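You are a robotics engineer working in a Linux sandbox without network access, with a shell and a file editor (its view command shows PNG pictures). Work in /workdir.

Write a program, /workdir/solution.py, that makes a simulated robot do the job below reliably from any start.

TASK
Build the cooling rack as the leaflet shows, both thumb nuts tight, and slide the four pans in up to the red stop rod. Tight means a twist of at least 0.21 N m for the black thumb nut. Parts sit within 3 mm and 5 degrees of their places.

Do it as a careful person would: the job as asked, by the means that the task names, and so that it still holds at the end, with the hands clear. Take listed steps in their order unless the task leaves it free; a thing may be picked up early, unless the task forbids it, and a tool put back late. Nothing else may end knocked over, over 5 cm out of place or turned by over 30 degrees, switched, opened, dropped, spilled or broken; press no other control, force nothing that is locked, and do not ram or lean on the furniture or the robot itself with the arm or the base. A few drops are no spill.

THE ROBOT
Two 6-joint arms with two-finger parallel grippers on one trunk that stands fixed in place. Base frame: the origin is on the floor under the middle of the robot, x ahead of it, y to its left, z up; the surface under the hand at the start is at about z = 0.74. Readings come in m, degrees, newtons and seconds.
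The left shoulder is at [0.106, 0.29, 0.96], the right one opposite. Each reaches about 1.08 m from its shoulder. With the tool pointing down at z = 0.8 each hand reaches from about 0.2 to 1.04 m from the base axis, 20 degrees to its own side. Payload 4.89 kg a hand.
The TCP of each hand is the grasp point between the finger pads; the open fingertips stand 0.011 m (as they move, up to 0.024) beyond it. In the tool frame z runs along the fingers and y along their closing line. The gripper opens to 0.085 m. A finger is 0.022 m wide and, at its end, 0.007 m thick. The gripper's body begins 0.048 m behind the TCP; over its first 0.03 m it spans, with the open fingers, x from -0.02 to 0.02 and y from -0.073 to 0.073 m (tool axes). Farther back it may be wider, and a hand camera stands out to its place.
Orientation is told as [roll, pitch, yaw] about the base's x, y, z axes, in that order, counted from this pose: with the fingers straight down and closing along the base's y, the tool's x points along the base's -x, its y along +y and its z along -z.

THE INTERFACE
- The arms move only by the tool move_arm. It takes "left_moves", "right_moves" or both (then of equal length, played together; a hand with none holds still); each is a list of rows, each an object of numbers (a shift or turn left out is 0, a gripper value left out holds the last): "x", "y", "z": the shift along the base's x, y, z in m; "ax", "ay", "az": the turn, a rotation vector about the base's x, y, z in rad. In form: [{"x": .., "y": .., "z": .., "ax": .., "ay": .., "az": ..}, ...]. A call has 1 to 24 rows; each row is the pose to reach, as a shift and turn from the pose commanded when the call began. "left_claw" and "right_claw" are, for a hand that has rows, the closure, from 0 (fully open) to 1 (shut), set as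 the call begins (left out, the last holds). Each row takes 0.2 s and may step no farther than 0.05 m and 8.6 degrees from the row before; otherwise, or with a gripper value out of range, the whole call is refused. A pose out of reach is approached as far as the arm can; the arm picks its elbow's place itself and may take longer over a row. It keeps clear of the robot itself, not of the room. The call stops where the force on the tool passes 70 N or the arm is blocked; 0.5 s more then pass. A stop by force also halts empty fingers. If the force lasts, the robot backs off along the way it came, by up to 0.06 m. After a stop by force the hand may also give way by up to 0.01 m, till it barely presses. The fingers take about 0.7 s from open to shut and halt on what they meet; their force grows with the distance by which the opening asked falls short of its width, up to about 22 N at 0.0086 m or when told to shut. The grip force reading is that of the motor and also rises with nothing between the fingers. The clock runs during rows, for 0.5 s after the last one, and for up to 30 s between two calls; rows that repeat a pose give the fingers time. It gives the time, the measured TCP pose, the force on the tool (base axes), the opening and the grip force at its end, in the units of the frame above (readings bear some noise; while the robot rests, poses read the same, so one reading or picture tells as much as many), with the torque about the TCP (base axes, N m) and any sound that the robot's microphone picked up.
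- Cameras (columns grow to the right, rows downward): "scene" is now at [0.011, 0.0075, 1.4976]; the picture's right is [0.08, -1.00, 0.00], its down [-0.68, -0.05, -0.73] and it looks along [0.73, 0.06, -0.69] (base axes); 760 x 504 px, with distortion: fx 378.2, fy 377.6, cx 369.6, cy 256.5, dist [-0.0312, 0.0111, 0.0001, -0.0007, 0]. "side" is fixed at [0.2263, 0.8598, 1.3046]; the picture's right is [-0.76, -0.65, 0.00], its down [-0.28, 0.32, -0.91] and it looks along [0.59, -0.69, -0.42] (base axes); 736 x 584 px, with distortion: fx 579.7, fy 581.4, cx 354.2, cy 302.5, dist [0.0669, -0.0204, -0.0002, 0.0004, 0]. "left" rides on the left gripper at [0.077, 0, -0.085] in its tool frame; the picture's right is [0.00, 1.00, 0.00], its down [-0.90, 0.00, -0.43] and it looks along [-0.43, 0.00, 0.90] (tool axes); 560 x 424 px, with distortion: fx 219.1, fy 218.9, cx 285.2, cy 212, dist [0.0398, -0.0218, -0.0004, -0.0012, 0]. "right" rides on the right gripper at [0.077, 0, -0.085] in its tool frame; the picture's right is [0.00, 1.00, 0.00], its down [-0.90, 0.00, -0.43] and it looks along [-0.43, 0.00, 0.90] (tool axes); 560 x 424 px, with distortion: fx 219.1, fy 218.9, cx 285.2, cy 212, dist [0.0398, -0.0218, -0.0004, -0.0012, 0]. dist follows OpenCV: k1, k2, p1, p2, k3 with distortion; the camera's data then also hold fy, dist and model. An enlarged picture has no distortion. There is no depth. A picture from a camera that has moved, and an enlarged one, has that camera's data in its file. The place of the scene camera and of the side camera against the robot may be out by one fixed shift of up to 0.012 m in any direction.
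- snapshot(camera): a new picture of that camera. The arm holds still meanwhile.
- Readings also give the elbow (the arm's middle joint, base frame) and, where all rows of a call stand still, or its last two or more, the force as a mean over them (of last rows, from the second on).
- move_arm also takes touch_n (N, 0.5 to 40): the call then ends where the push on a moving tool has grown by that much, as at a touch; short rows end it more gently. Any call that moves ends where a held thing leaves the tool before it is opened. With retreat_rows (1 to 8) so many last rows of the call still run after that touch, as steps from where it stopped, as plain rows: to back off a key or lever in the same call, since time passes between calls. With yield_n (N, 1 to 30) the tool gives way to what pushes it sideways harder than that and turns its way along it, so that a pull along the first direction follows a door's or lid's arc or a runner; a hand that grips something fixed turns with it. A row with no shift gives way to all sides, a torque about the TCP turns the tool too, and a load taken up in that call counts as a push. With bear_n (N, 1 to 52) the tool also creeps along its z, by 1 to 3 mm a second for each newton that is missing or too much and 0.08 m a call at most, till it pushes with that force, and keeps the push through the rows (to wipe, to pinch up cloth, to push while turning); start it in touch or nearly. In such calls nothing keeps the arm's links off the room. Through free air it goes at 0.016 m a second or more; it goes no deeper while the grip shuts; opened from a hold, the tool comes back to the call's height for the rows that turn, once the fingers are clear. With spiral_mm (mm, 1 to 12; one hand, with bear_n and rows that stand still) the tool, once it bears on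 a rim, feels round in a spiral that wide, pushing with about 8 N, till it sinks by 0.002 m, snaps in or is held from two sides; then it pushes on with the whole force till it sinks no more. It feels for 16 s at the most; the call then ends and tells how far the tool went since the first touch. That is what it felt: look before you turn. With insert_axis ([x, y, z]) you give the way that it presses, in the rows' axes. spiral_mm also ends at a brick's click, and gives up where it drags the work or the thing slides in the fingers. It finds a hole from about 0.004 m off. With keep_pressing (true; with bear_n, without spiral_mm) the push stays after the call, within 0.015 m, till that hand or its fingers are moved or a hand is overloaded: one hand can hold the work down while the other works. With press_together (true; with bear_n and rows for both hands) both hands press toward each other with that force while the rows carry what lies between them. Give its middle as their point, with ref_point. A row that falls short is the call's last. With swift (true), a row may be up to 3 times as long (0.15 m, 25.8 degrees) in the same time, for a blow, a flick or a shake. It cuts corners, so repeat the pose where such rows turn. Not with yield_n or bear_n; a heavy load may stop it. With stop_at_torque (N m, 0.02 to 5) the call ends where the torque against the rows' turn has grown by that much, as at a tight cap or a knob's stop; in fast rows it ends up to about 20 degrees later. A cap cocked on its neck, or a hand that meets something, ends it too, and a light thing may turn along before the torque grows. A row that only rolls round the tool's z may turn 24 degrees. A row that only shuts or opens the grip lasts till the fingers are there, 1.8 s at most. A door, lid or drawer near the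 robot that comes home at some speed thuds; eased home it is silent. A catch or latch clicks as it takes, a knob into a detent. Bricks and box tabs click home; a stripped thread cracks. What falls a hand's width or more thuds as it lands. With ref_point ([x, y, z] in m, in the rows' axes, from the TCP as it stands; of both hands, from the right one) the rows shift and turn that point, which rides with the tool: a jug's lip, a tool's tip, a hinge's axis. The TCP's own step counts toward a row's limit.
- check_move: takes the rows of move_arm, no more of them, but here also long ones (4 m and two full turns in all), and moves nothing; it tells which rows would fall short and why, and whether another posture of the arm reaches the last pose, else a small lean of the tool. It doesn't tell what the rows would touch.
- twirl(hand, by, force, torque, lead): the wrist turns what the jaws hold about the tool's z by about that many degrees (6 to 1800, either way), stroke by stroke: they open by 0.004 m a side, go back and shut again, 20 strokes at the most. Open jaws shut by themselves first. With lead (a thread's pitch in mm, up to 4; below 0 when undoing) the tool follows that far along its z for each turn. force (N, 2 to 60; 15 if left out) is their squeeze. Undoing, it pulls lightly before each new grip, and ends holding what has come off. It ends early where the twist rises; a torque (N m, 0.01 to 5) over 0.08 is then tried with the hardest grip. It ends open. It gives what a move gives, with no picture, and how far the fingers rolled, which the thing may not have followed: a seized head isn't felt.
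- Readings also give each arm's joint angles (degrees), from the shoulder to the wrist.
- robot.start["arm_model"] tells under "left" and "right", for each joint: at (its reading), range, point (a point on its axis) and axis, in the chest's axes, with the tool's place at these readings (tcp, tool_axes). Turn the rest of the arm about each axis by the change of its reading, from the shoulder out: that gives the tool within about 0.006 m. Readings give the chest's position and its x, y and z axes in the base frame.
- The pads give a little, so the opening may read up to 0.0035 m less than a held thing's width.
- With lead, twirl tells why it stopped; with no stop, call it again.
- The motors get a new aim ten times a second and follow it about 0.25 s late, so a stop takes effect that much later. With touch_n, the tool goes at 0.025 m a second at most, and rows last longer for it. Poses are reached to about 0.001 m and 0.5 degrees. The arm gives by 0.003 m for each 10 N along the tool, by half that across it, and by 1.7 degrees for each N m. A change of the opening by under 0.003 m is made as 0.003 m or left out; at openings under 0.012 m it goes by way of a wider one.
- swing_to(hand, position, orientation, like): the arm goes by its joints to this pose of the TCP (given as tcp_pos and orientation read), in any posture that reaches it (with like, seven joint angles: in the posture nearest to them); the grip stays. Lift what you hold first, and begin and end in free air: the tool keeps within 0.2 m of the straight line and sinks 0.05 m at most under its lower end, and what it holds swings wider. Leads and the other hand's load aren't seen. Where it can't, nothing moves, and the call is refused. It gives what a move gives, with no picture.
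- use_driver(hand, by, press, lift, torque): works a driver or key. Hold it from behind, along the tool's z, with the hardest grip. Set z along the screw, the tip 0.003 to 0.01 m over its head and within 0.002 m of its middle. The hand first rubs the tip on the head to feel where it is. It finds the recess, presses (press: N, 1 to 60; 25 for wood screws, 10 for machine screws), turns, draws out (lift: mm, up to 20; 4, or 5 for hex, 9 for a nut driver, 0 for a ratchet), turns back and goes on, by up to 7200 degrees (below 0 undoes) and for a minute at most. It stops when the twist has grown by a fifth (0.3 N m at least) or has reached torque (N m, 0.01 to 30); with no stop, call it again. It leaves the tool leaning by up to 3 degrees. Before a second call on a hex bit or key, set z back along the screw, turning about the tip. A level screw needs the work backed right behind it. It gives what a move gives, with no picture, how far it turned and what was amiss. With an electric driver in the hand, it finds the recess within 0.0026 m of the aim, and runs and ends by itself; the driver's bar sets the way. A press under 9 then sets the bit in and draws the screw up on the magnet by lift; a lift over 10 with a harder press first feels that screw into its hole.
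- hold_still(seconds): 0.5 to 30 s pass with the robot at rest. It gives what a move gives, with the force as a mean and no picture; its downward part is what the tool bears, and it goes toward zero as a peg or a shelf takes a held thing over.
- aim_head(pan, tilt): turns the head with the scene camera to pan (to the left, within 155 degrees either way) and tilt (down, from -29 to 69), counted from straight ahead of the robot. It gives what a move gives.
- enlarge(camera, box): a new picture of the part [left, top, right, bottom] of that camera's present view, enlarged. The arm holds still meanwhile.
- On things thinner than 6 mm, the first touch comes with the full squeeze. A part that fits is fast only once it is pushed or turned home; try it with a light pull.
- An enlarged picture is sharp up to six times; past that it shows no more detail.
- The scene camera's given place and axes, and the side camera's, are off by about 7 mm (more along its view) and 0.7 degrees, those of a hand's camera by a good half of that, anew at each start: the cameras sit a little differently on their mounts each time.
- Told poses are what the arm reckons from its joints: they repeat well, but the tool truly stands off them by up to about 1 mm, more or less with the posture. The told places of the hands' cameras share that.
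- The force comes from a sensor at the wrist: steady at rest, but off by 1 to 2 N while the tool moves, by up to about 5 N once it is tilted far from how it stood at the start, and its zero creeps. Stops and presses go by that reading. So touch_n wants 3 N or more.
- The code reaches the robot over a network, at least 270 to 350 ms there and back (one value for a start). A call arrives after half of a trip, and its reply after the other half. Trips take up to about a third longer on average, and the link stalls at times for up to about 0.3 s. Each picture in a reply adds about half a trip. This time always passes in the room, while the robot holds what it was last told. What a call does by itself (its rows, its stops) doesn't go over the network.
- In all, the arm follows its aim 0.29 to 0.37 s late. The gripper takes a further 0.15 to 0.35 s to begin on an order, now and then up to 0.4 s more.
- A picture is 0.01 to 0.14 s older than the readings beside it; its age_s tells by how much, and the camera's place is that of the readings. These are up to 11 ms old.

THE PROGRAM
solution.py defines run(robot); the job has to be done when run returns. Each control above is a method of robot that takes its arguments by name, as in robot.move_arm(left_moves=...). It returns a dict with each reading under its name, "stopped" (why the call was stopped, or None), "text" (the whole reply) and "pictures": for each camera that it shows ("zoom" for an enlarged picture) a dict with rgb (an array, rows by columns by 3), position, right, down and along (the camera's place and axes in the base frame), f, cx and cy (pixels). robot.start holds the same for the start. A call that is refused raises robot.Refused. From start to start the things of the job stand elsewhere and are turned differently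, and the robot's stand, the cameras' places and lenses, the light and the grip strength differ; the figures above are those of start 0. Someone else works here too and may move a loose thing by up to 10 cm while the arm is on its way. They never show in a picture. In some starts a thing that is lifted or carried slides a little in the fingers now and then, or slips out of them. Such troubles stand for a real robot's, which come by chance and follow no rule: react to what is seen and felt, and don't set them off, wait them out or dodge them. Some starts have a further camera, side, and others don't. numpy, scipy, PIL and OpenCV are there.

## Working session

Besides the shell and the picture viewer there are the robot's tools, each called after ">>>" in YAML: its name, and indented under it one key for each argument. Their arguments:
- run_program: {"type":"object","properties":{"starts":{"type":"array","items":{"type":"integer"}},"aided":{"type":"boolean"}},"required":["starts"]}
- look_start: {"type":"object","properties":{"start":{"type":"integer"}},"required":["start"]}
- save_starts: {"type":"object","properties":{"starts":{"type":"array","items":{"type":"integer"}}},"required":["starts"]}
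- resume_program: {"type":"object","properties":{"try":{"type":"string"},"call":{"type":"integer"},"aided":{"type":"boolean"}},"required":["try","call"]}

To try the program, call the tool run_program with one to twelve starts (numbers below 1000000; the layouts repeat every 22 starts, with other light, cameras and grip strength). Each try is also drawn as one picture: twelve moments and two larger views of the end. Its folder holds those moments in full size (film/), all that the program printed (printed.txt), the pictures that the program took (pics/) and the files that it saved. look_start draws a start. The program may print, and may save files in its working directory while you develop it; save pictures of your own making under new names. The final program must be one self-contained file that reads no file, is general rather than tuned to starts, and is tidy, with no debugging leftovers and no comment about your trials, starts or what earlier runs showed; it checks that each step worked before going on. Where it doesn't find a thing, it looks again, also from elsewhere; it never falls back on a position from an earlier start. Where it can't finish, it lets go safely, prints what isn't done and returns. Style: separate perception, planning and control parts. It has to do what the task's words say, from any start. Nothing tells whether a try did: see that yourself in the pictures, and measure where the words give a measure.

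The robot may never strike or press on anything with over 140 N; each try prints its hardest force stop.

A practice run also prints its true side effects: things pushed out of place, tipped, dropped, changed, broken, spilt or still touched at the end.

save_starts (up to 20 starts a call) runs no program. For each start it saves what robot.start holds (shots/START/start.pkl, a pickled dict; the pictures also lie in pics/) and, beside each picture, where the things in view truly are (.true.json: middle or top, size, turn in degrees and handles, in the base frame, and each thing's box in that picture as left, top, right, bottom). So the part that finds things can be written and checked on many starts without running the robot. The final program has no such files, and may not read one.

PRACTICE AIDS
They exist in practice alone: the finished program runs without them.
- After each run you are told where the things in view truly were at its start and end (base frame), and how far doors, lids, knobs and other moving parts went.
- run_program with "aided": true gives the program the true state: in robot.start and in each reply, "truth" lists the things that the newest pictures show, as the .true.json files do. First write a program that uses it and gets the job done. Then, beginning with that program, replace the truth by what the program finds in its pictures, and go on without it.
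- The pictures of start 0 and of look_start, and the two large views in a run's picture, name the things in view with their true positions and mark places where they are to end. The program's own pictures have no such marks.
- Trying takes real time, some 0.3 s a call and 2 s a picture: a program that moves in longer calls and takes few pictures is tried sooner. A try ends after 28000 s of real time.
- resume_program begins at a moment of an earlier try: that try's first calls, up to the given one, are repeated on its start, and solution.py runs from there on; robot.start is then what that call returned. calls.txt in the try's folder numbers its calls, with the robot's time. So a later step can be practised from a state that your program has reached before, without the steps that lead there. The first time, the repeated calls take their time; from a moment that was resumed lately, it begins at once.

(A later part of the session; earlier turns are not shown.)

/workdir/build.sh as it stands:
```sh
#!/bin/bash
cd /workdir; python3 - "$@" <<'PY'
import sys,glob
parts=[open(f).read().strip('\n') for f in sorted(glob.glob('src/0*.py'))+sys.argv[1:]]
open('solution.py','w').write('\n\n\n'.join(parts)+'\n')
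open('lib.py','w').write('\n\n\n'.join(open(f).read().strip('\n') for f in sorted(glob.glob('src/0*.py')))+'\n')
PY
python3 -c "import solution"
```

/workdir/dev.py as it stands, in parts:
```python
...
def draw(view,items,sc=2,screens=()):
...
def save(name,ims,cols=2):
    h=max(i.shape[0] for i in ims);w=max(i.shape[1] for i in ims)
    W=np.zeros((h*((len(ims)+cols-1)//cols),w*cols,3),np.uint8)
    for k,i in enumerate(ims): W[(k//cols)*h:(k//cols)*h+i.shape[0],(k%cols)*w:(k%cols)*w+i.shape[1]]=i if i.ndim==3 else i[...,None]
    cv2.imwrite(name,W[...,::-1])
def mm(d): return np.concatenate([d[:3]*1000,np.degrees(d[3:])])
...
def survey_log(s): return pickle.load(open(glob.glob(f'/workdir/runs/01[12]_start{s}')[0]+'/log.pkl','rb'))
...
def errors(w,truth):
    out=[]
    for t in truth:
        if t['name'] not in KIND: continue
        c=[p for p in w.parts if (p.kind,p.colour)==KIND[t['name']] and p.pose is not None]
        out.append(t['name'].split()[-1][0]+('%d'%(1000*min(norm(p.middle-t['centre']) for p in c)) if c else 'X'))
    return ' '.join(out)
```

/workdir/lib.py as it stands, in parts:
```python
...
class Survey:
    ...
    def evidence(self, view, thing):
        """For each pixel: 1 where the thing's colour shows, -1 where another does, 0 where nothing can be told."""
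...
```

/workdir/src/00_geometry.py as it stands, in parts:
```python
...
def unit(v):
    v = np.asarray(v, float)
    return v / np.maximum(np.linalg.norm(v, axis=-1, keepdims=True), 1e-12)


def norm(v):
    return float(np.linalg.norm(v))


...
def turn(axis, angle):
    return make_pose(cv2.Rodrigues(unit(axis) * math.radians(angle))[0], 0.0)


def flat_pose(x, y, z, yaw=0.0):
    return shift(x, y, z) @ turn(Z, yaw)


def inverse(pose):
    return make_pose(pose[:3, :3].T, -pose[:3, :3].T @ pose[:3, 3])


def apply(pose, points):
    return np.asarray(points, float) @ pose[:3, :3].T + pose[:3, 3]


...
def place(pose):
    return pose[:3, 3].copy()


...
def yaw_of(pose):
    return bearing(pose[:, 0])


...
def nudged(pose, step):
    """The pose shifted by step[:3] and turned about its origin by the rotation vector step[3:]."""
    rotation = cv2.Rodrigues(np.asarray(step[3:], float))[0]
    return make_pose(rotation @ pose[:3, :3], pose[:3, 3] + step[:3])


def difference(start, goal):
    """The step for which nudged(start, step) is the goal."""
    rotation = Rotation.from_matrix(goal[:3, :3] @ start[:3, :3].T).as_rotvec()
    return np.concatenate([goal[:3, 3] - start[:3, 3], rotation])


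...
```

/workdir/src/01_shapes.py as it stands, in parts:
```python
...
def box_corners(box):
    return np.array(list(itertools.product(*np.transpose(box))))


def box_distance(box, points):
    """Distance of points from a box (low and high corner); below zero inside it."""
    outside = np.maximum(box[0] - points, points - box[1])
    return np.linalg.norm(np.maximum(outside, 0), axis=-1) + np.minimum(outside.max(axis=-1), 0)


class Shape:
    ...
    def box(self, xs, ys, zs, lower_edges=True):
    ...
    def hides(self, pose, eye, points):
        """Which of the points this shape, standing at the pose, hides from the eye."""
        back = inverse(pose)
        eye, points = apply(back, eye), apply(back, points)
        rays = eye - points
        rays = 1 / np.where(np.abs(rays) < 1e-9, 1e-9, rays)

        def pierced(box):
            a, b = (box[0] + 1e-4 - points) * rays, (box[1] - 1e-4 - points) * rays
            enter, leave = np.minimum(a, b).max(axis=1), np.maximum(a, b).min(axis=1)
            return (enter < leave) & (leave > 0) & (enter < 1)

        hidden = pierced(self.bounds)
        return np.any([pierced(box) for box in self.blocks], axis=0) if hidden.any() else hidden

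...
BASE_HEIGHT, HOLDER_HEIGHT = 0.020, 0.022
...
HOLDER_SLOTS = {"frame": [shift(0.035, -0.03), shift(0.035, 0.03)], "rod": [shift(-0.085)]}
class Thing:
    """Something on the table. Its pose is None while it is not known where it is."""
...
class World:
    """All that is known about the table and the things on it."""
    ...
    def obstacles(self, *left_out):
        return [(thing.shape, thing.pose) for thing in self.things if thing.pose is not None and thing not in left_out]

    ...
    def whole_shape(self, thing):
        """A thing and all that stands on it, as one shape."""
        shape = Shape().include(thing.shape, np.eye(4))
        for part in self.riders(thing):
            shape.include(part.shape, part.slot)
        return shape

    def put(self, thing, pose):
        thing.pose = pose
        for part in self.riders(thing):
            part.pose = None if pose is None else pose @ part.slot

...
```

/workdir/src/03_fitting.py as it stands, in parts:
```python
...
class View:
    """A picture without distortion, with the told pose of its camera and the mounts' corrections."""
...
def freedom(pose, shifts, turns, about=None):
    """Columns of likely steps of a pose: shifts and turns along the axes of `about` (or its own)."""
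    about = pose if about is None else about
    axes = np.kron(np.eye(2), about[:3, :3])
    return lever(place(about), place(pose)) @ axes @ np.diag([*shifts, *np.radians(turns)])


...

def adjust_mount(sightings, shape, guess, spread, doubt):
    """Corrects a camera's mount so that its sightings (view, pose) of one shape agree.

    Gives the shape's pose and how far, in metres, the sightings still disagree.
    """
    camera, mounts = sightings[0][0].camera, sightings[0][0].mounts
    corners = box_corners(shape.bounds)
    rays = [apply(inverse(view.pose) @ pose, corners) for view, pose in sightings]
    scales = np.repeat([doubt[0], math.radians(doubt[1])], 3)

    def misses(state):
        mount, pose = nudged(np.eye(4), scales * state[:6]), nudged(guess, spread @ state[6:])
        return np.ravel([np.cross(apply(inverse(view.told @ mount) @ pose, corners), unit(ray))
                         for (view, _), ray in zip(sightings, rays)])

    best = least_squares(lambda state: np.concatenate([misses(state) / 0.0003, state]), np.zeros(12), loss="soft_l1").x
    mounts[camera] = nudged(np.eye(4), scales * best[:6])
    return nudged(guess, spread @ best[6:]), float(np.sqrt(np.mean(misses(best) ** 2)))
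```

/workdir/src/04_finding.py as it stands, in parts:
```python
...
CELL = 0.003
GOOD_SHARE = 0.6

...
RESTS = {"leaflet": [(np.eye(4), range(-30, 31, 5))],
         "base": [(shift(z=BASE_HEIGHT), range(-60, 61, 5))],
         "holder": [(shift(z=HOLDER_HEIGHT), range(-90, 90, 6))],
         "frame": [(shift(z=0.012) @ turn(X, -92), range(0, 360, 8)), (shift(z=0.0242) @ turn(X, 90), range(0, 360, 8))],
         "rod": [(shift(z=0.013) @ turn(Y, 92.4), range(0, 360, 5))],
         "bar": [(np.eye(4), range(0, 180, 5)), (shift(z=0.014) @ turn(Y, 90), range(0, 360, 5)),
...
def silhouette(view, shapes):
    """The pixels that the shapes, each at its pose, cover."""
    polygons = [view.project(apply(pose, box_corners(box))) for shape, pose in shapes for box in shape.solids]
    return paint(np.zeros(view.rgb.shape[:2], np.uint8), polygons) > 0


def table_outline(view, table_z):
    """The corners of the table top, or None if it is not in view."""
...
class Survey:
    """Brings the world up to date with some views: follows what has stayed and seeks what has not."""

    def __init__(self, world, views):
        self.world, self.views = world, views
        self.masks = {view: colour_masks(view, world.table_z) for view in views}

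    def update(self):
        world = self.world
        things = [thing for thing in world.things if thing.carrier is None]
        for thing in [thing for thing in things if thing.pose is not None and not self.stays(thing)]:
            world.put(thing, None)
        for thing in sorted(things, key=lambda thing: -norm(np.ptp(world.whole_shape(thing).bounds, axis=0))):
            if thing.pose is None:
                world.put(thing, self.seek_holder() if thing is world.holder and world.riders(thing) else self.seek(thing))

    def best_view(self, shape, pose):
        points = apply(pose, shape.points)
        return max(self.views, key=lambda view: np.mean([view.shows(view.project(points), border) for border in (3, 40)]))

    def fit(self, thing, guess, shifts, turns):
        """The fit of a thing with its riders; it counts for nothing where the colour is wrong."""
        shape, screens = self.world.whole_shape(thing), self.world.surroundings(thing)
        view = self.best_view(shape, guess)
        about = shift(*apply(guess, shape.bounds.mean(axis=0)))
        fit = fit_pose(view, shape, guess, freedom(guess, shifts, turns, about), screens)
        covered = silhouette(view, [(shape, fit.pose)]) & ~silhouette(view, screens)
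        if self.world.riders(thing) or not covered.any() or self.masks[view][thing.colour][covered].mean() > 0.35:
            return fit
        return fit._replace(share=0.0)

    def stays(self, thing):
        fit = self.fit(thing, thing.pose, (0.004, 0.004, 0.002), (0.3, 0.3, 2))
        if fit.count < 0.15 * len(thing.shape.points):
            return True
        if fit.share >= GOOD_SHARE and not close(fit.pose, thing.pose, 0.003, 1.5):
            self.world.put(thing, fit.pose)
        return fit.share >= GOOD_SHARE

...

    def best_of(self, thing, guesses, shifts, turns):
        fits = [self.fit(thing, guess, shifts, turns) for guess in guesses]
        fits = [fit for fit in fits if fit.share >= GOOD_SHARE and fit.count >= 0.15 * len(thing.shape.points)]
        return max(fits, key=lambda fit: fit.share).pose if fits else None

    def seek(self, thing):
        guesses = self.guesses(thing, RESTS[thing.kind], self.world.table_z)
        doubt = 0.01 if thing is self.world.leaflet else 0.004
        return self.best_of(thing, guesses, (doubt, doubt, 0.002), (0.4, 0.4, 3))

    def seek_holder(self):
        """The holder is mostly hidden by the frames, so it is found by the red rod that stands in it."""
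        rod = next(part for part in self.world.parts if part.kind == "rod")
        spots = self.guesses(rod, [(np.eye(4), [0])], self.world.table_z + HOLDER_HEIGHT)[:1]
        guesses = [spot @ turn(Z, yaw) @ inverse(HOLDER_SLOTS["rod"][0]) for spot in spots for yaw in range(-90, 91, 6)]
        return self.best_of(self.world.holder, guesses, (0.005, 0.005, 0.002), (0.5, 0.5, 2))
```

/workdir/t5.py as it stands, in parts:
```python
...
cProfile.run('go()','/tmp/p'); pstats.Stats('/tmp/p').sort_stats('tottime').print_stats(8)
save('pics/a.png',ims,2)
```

```bash
cd /workdir && python3 - <<'E'
p='/workdir/src/01_shapes.py'; s=open(p).read()
s=s.replace('''        eye, points = apply(back, eye), apply(back, points)
        rays = eye - points
''','''        points = np.ascontiguousarray(apply(back, points).T)
        rays = apply(back, eye)[:, None] - points
''').replace('''            a, b = (box[0] + 1e-4 - points) * rays, (box[1] - 1e-4 - points) * rays
            enter, leave = np.minimum(a, b).max(axis=1), np.maximum(a, b).min(axis=1)
''','''            a, b = (box[0, :, None] + 1e-4 - points) * rays, (box[1, :, None] - 1e-4 - points) * rays
            enter, leave = np.minimum(a, b).max(axis=0), np.maximum(a, b).min(axis=0)
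''').replace('''    outside = np.maximum(box[0] - points, points - box[1])
    return np.linalg.norm(np.maximum(outside, 0), axis=-1) + np.minimum(outside.max(axis=-1), 0)
''','''    outside = np.array([np.maximum(box[0, k] - points[..., k], points[..., k] - box[1, k]) for k in range(3)])
    return np.sqrt(np.sum(np.maximum(outside, 0) ** 2, axis=0)) + np.minimum(outside.max(axis=0), 0)
''')
open(p,'w').write(s)
p='/workdir/src/03_fitting.py'; s=open(p).read()
i=s.index('def adjust_mount')
s=s[:i]+'''# A shape with a guess of its pose, the spread of that guess, and the (view, pose) pairs in which it was seen.
Landmark = namedtuple("Landmark", "shape guess spread sightings")


def adjust_mount(landmarks, doubt_m, doubt_deg):
    """Corrects a camera's mount so that its sightings agree with each other and with the guesses.

    Gives the landmarks' poses and how far, in metres, the sightings still disagree.
    """
    first_view = landmarks[0].sightings[0][0]
    scales = np.repeat([doubt_m, math.radians(doubt_deg)], 3)
    seen = []
    for index, landmark in enumerate(landmarks):
        corners = box_corners(landmark.shape.bounds)
        seen += [(index, corners, view.told, unit(apply(inverse(view.pose) @ pose, corners)))
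                 for view, pose in landmark.sightings]

    def unpack(state):
        mount, *steps = state.reshape(-1, 6)
        return nudged(np.eye(4), scales * mount), [nudged(landmark.guess, landmark.spread @ step)
                                                   for landmark, step in zip(landmarks, steps)]

    def misses(state):
        mount, poses = unpack(state)
        return np.ravel([np.cross(apply(inverse(told @ mount) @ poses[index], corners), rays)
                         for index, corners, told, rays in seen])

    best = least_squares(lambda state: np.concatenate([misses(state) / 0.0003, state]),
                         np.zeros(6 + 6 * len(landmarks)), loss="soft_l1", f_scale=2).x
    first_view.mounts[first_view.camera], found = unpack(best)
    return found, float(np.sqrt(np.mean(misses(best) ** 2)))
'''
open(p,'w').write(s)
p='/workdir/src/04_finding.py'; s=open(p).read()
s=s.replace('''    def __init__(self, world, views):
        self.world, self.views = world, views
''','''    def __init__(self, world, views, rough=False):
        self.world, self.views = world, views
        self.doubts = ((0.01, 0.007, 0.008), (0.8, 0.8, 2.5)) if rough else ((0.005, 0.005, 0.002), (0.4, 0.4, 2.5))
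''')
s=s.replace("def fit(self, thing, guess, shifts, turns):","def fit(self, thing, guess):").replace("freedom(guess, shifts, turns, about)","freedom(guess, *self.doubts, about)")
s=s.replace("self.fit(thing, thing.pose, (0.004, 0.004, 0.002), (0.3, 0.3, 2))","self.fit(thing, thing.pose)")
i=s.index('    def best_of(')
s=s[:i]+'''    def seek(self, thing):
        if thing is self.world.holder and self.world.riders(thing):
            guesses = self.holder_guesses()
        else:
            guesses = self.guesses(thing, RESTS[thing.kind], self.world.table_z)
        fits = [self.fit(thing, guess) for guess in guesses]
        fits = [fit for fit in fits if fit.share >= GOOD_SHARE and fit.count >= 0.15 * len(thing.shape.points)]
        return max(fits, key=lambda fit: fit.share).pose if fits else None

    def holder_guesses(self):
        """The holder is mostly hidden by the frames, so it is found by the red rod that stands in it."""
        holder, rod = self.world.holder, Thing("rod", "red")

        def agreement(pose):
            view = self.best_view(holder.shape, pose)
            riders = silhouette(view, [(part.shape, pose @ part.slot) for part in self.world.riders(holder)])
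            bare = silhouette(view, [(holder.shape, pose)]) & ~riders
            masks = self.masks[view]
            return (masks["wood"][bare].sum() - masks["table"][riders | bare].sum()) / max(1, bare.sum())

        spots = self.guesses(rod, [(np.eye(4), [0])], self.world.table_z + HOLDER_HEIGHT)[:1]
        poses = [spot @ turn(Z, yaw) @ inverse(HOLDER_SLOTS["rod"][0]) for spot in spots for yaw in range(0, 360, 4)]
        return sorted(poses, key=agreement)[-5:]

    def landmark(self, thing):
        """A thing as these views show it, with the guess that it lies level on the table."""
        guess = flat_pose(*thing.pose[:2, 3], self.world.table_z, yaw_of(thing.pose)) @ RESTS[thing.kind][0][0]
        shape = self.world.whole_shape(thing)
        return Landmark(shape, guess, freedom(guess, (0.1, 0.1, 0.0003), (0.02, 0.02, 10)),
                        [(self.best_view(shape, thing.pose), thing.pose)])
'''
s=s.replace("self.seek_holder() if thing is world.holder and world.riders(thing) else self.seek(thing)","self.seek(thing)").replace("GOOD_SHARE = 0.6","GOOD_SHARE = 0.55")
open(p,'w').write(s)
E
./build.sh exp/base.py; cat > t6.py <<'E'
from dev import *
import sys
for s in map(int,sys.argv[1:]):
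    M={k:np.eye(4) for k in('scene','side','left','right')}
    L=survey_log(s); t0=time.time(); tr=L[0]['truth']
    w=World(); wide=View('scene',L[0]['pic'],M); w.table_outline=table_outline(wide,.74)
    vs=[View('scene',l['pic'],M) for l in (L[1],L[2],L[3],L[5])]
    sv=Survey(w,vs,True); sv.update(); t1=time.time()
    th=[t for t in w.things if t.pose is not None and not t.carrier and t.kind in('base','pan','bar','holder')]
    lm=[sv.landmark(t) for t in th]
    for k,t in enumerate(th):
        if t.kind=='pan':
            c=min((x['centre'] for x in tr),key=lambda c:norm(t.middle-c)); g=lm[k].guess.copy(); g[:2,3]=c[:2]
            lm[k]=lm[k]._replace(guess=g,spread=freedom(g,(.0005,.0005,.0003),(.02,.02,10)))
    P,miss=adjust_mount(lm,.012,.8)
    for t in w.things: t.pose=None
    for t,p in zip(th,P): w.put(t,p)
    w.table_outline=table_outline(wide,.74); sv=Survey(w,vs); sv.update()
    print(s,'%.0fs'%(t1-t0),'%.2f'%(miss*1e3),mm(difference(np.eye(4),M['scene'])).round(1),errors(w,tr),'|',' '.join('%s%s'%(t.kind[:2],'X' if t.pose is None else '%d'%(100*sv.fit(t,t.pose).share)) for t in w.things),None if w.base.pose is None else (place(w.base.pose)*1000).round(),flush=True)
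    pickle.dump((w.table_outline,[t.pose for t in w.things]),open(f'shots/{s}/world.pkl','wb'))
save('pics/a.png',[draw(v,w.obstacles(),1) for v in vs],2)
E
export OMP_NUM_THREADS=1; python3 t6.py $(seq 0 10) > /tmp/a & python3 t6.py $(seq 11 21) >/tmp/b; wait; cat /tmp/a /tmp/b
```

```text
0 7s 0.12 [-6.2  3.8  1.4 -0.1 -0.5  0.1] f0 f1 r3 b0 p0 p0 p0 p0 n2 n0 | le99 ba100 ho64 fr64 fr75 ro95 ba99 nu96 nu96 pa98 pa96 pa83 pa95 [870.  50. 760.]
1 8s 0.42 [11.5  3.8 -4.4 -0.4  1.  -0.1] f1 f1 r4 b0 p0 p2 p0 p0 n0 n120 | le100 ba100 ho69 fr80 fr74 ro0 ba98 nu97 nuX pa96 pa99 pa86 pa95 [ 870. -150.  760.]
2 7s 0.10 [ 2.   0.3  4.1 -0.   0.7  0.1] f1 f0 r4 b1 p0 p0 p0 p0 n1 n0 | le100 ba100 ho72 fr89 fr71 ro94 ba97 nu97 nu97 pa96 pa98 pa84 pa96 [870.  -0. 760.]
3 6s 0.41 [-0.3 -2.1  3.   0.4 -0.  -0.2] f1 f0 r4 b1 p0 p1 p0 p0 n1 n1 | le99 ba100 ho64 fr74 fr64 ro95 ba98 nu97 nu96 pa96 pa97 pa85 pa94 [870.   0. 760.]
4 6s 0.30 [-1.  -3.6 -0.7 -0.   0.  -0.4] f0 f0 r5 b0 p0 p1 p0 p0 n1 n1 | le84 ba100 ho67 fr74 fr73 ro95 ba96 nu97 nu96 pa95 pa97 pa84 pa96 [ 870. -100.  760.]
5 7s 0.12 [0.4 8.7 4.3 0.  0.4 0.2] f1 f0 r5 b0 p0 p0 p0 p0 n1 n1 | le100 ba100 ho67 fr80 fr65 ro95 ba99 nu97 nu96 pa96 pa96 pa88 pa96 [870. -50. 760.]
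6 7s 0.08 [-2.3 -1.1  0.8  0.2 -0.   0.7] f1 f1 r3 b0 p0 p0 p0 p0 n0 n0 | le100 ba100 ho66 fr71 fr75 ro96 ba99 nu96 nu96 pa96 pa97 pa86 pa90 [870.  50. 760.]
7 9s 0.46 [ -3.1 -10.   21.8   0.4  -0.5   0.2] f3 f2 r5 b1 p0 p0 p1 p1 n1 n0 | le82 ba100 ho72 fr82 fr76 ro0 ba98 nu97 nu95 pa96 pa97 pa89 pa96 [871. -50. 760.]
8 7s 0.17 [ 5.3  9.7  1.9 -0.4  0.1 -0.8] f4 f3 r7 b0 p0 p0 p0 p0 n2 n1 | le100 ba100 ho64 fr75 fr68 ro0 ba98 nu96 nu96 pa97 pa95 pa87 pa95 [870. -50. 760.]
9 7s 0.10 [ 0.6  3.5 -0.8 -0.4 -0.4  0.1] f0 f0 r5 b0 p0 p0 p0 p0 n1 n2 | le92 ba100 ho65 fr69 fr76 ro98 ba99 nu96 nu95 pa97 pa96 pa85 pa95 [ 920. -100.  760.]
10 8s 0.07 [ 7.1 -4.  14.4  0.   0.4  0.5] f0 f0 r5 b0 p0 p0 p0 p0 n0 n196 | le100 ba100 ho65 fr69 fr71 ro95 ba99 nu96 nuX pa97 pa97 pa85 pa97 [869. -50. 760.]
11 7s 0.16 [-7.9  9.1  1.3 -0.6 -0.6 -0.1] f2 f2 r6 b0 p0 p0 p0 p0 n57 n0 | le100 ba100 ho74 fr83 fr84 ro98 ba98 nu97 nuX pa97 pa96 pa80 pa94 [870.  -0. 760.]
12 7s 0.09 [-0.4  0.8  5.5  0.4  0.2 -0.3] f0 f0 r5 b0 p0 p0 p0 p0 n274 n0 | le100 ba100 ho74 fr80 fr80 ro94 ba98 nu96 nuX pa94 pa93 pa90 pa87 [ 869. -100.  760.]
13 7s 0.11 [-3.5  0.3 14.4 -0.4  0.2  0.4] f0 f1 r6 b1 p0 p0 p0 p0 n1 n75 | le100 ba100 ho66 fr74 fr70 ro98 ba99 nu96 nuX pa97 pa96 pa85 pa95 [870. -50. 760.]
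14 6s 0.08 [ 0.8  5.1  0.1  0.3 -0.4 -0.8] f0 f0 r5 b0 p0 p0 p0 p0 n0 n0 | le100 ba100 ho69 fr74 fr76 ro96 ba98 nu97 nu97 pa94 pa97 pa85 pa96 [870. -50. 760.]
15 6s 0.11 [ 0.2  2.7  4.9 -0.2  0.4  0. ] f1 f1 r5 b0 p0 p0 p0 p0 n145 n0 | le97 ba100 ho65 fr73 fr71 ro96 ba98 nu96 nuX pa96 pa98 pa86 pa95 [ 870. -100.  760.]
16 8s 0.08 [-0.   2.  10.6  0.4  0.2 -0.3] f0 f0 r5 b0 p0 p0 p0 p0 n152 n1 | le100 ba100 ho72 fr76 fr81 ro99 ba98 nu96 nuX pa96 pa97 pa88 pa96 [ 919. -150.  760.]
17 7s 0.20 [ -8.2  11.2 -15.4   0.1  -0.2  -0. ] f1 f1 r0 b0 p0 p0 p0 p0 n0 n1 | le100 ba100 ho62 fr73 fr71 ro98 ba98 nu96 nu95 pa98 pa97 pa90 pa95 [ 870. -100.  760.]
18 7s 0.23 [-5.8  8.5 -9.7 -0.5  0.1  0.1] f0 f1 r2 b0 p0 p0 p0 p0 n1 n0 | le100 ba100 ho60 fr64 fr69 ro95 ba98 nu97 nu96 pa98 pa94 pa82 pa93 [870.  50. 760.]
19 8s 0.13 [ 3.6  0.5  4.  -0.6 -0.3  0.2] f0 f0 r3 b0 p0 p0 p0 p0 n2 n1 | le98 ba100 ho62 fr71 fr68 ro98 ba96 nu96 nu95 pa97 pa97 pa82 pa95 [870.  -0. 760.]
20 8s 0.46 [ -6.8   1.2 -15.4  -0.1   0.3  -0.6] f2 f2 r4 b0 p1 p0 p1 p1 n2 n1 | le100 ba100 ho61 fr67 fr70 ro97 ba98 nu97 nu96 pa97 pa96 pa89 pa93 [871. -51. 760.]
21 8s 0.17 [ 7.2  3.7 12.3 -0.1  0.3  0.5] f1 f1 r5 b0 p1 p0 p0 p0 n1 n2 | le98 ba100 ho64 fr76 fr71 ro96 ba98 nu96 nu95 pa98 pa96 pa85 pa93 [869. -50. 760.]
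```

```bash
cd /workdir; cat > t5.py <<'E'
from dev import *
for s in range(0,22,2):
    t=survey_log(s)[0]['truth']; o,P=pickle.load(open(f'shots/{s}/world.pkl','rb'))
    print(s,[(apply(inverse(P[2]),x['centre'])*1000).round(1) for x in t[:3]],t[2]['tilt'],round(yaw_of(P[2])))
M={k:np.eye(4) for k in('scene','side','left','right')}
ims=[]
for s in(12,15):
    L=survey_log(s); w=World(); wide=View('scene',L[0]['pic'],M); w.table_outline=table_outline(wide,.74)
    vs=[View('scene',l['pic'],M) for l in (L[1],L[2],L[5])]
    sv=Survey(w,vs,True); sv.update(); n=w.parts[5]; n.pose=None
    print([(place(g),sv.fit(n,g)[1:]) for g in sv.guesses(n,RESTS['nut'],.74)])
    ims+=[(sv.evidence(vs[1],n)*127+128).astype(np.uint8),vs[1].rgb.astype(np.uint8)]
save('pics/a.png',ims,2)
E
python3 t5.py
```

```text
0 [array([35.4, 24.1, 95.4]), array([ 34.5, -36.8,  95.4]), array([-85.1,  -3.8,  76.3])] 0 -22
2 [array([33.8, 24. , 95.2]), array([ 34.1, -35.9,  95.3]), array([-86. ,  -4.4,  76.3])] 0 25
4 [array([34.8, 24.4, 94.9]), array([ 35.7, -35.5,  94.9]), array([-84.7,  -5.7,  75.9])] 0 -10
6 [array([36.3, 25. , 94.8]), array([ 35.8, -35.1,  94.8]), array([-84.7,  -3.2,  75.8])] 0 -2
8 [array([31.9, 21.5, 96.4]), array([ 32.4, -38.5,  96.4]), array([-87.4,  -7.5,  77.3])] 0 0
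10 [array([35. , 23.2, 95.2]), array([ 35.3, -36.5,  95.2]), array([-84.9,  -5.8,  76.1])] 0 -18
12 [array([35.5, 24.2, 95.1]), array([ 35. , -36.3,  95.1]), array([-84.8,  -5.2,  76.1])] 0 8
14 [array([35.3, 23.4, 95.2]), array([ 34.5, -36.7,  95.2]), array([-85.4,  -5. ,  76.2])] 0 16
16 [array([35.1, 23.2, 95.2]), array([ 35.5, -36.5,  95.2]), array([-84.6,  -5.5,  76.2])] 0 31
18 [array([35.4, 23.4, 95.5]), array([ 33.3, -36.1,  95.5]), array([-86.1,  -1.9,  76.3])] 0 -15
20 [array([32.6, 24.4, 94.9]), array([ 32.6, -35.7,  94.9]), array([-87.1,  -4.3,  75.9])] 0 -30
[]
[(array([ 1.06, -0.24,  0.74]), (0.0, 86))]
```

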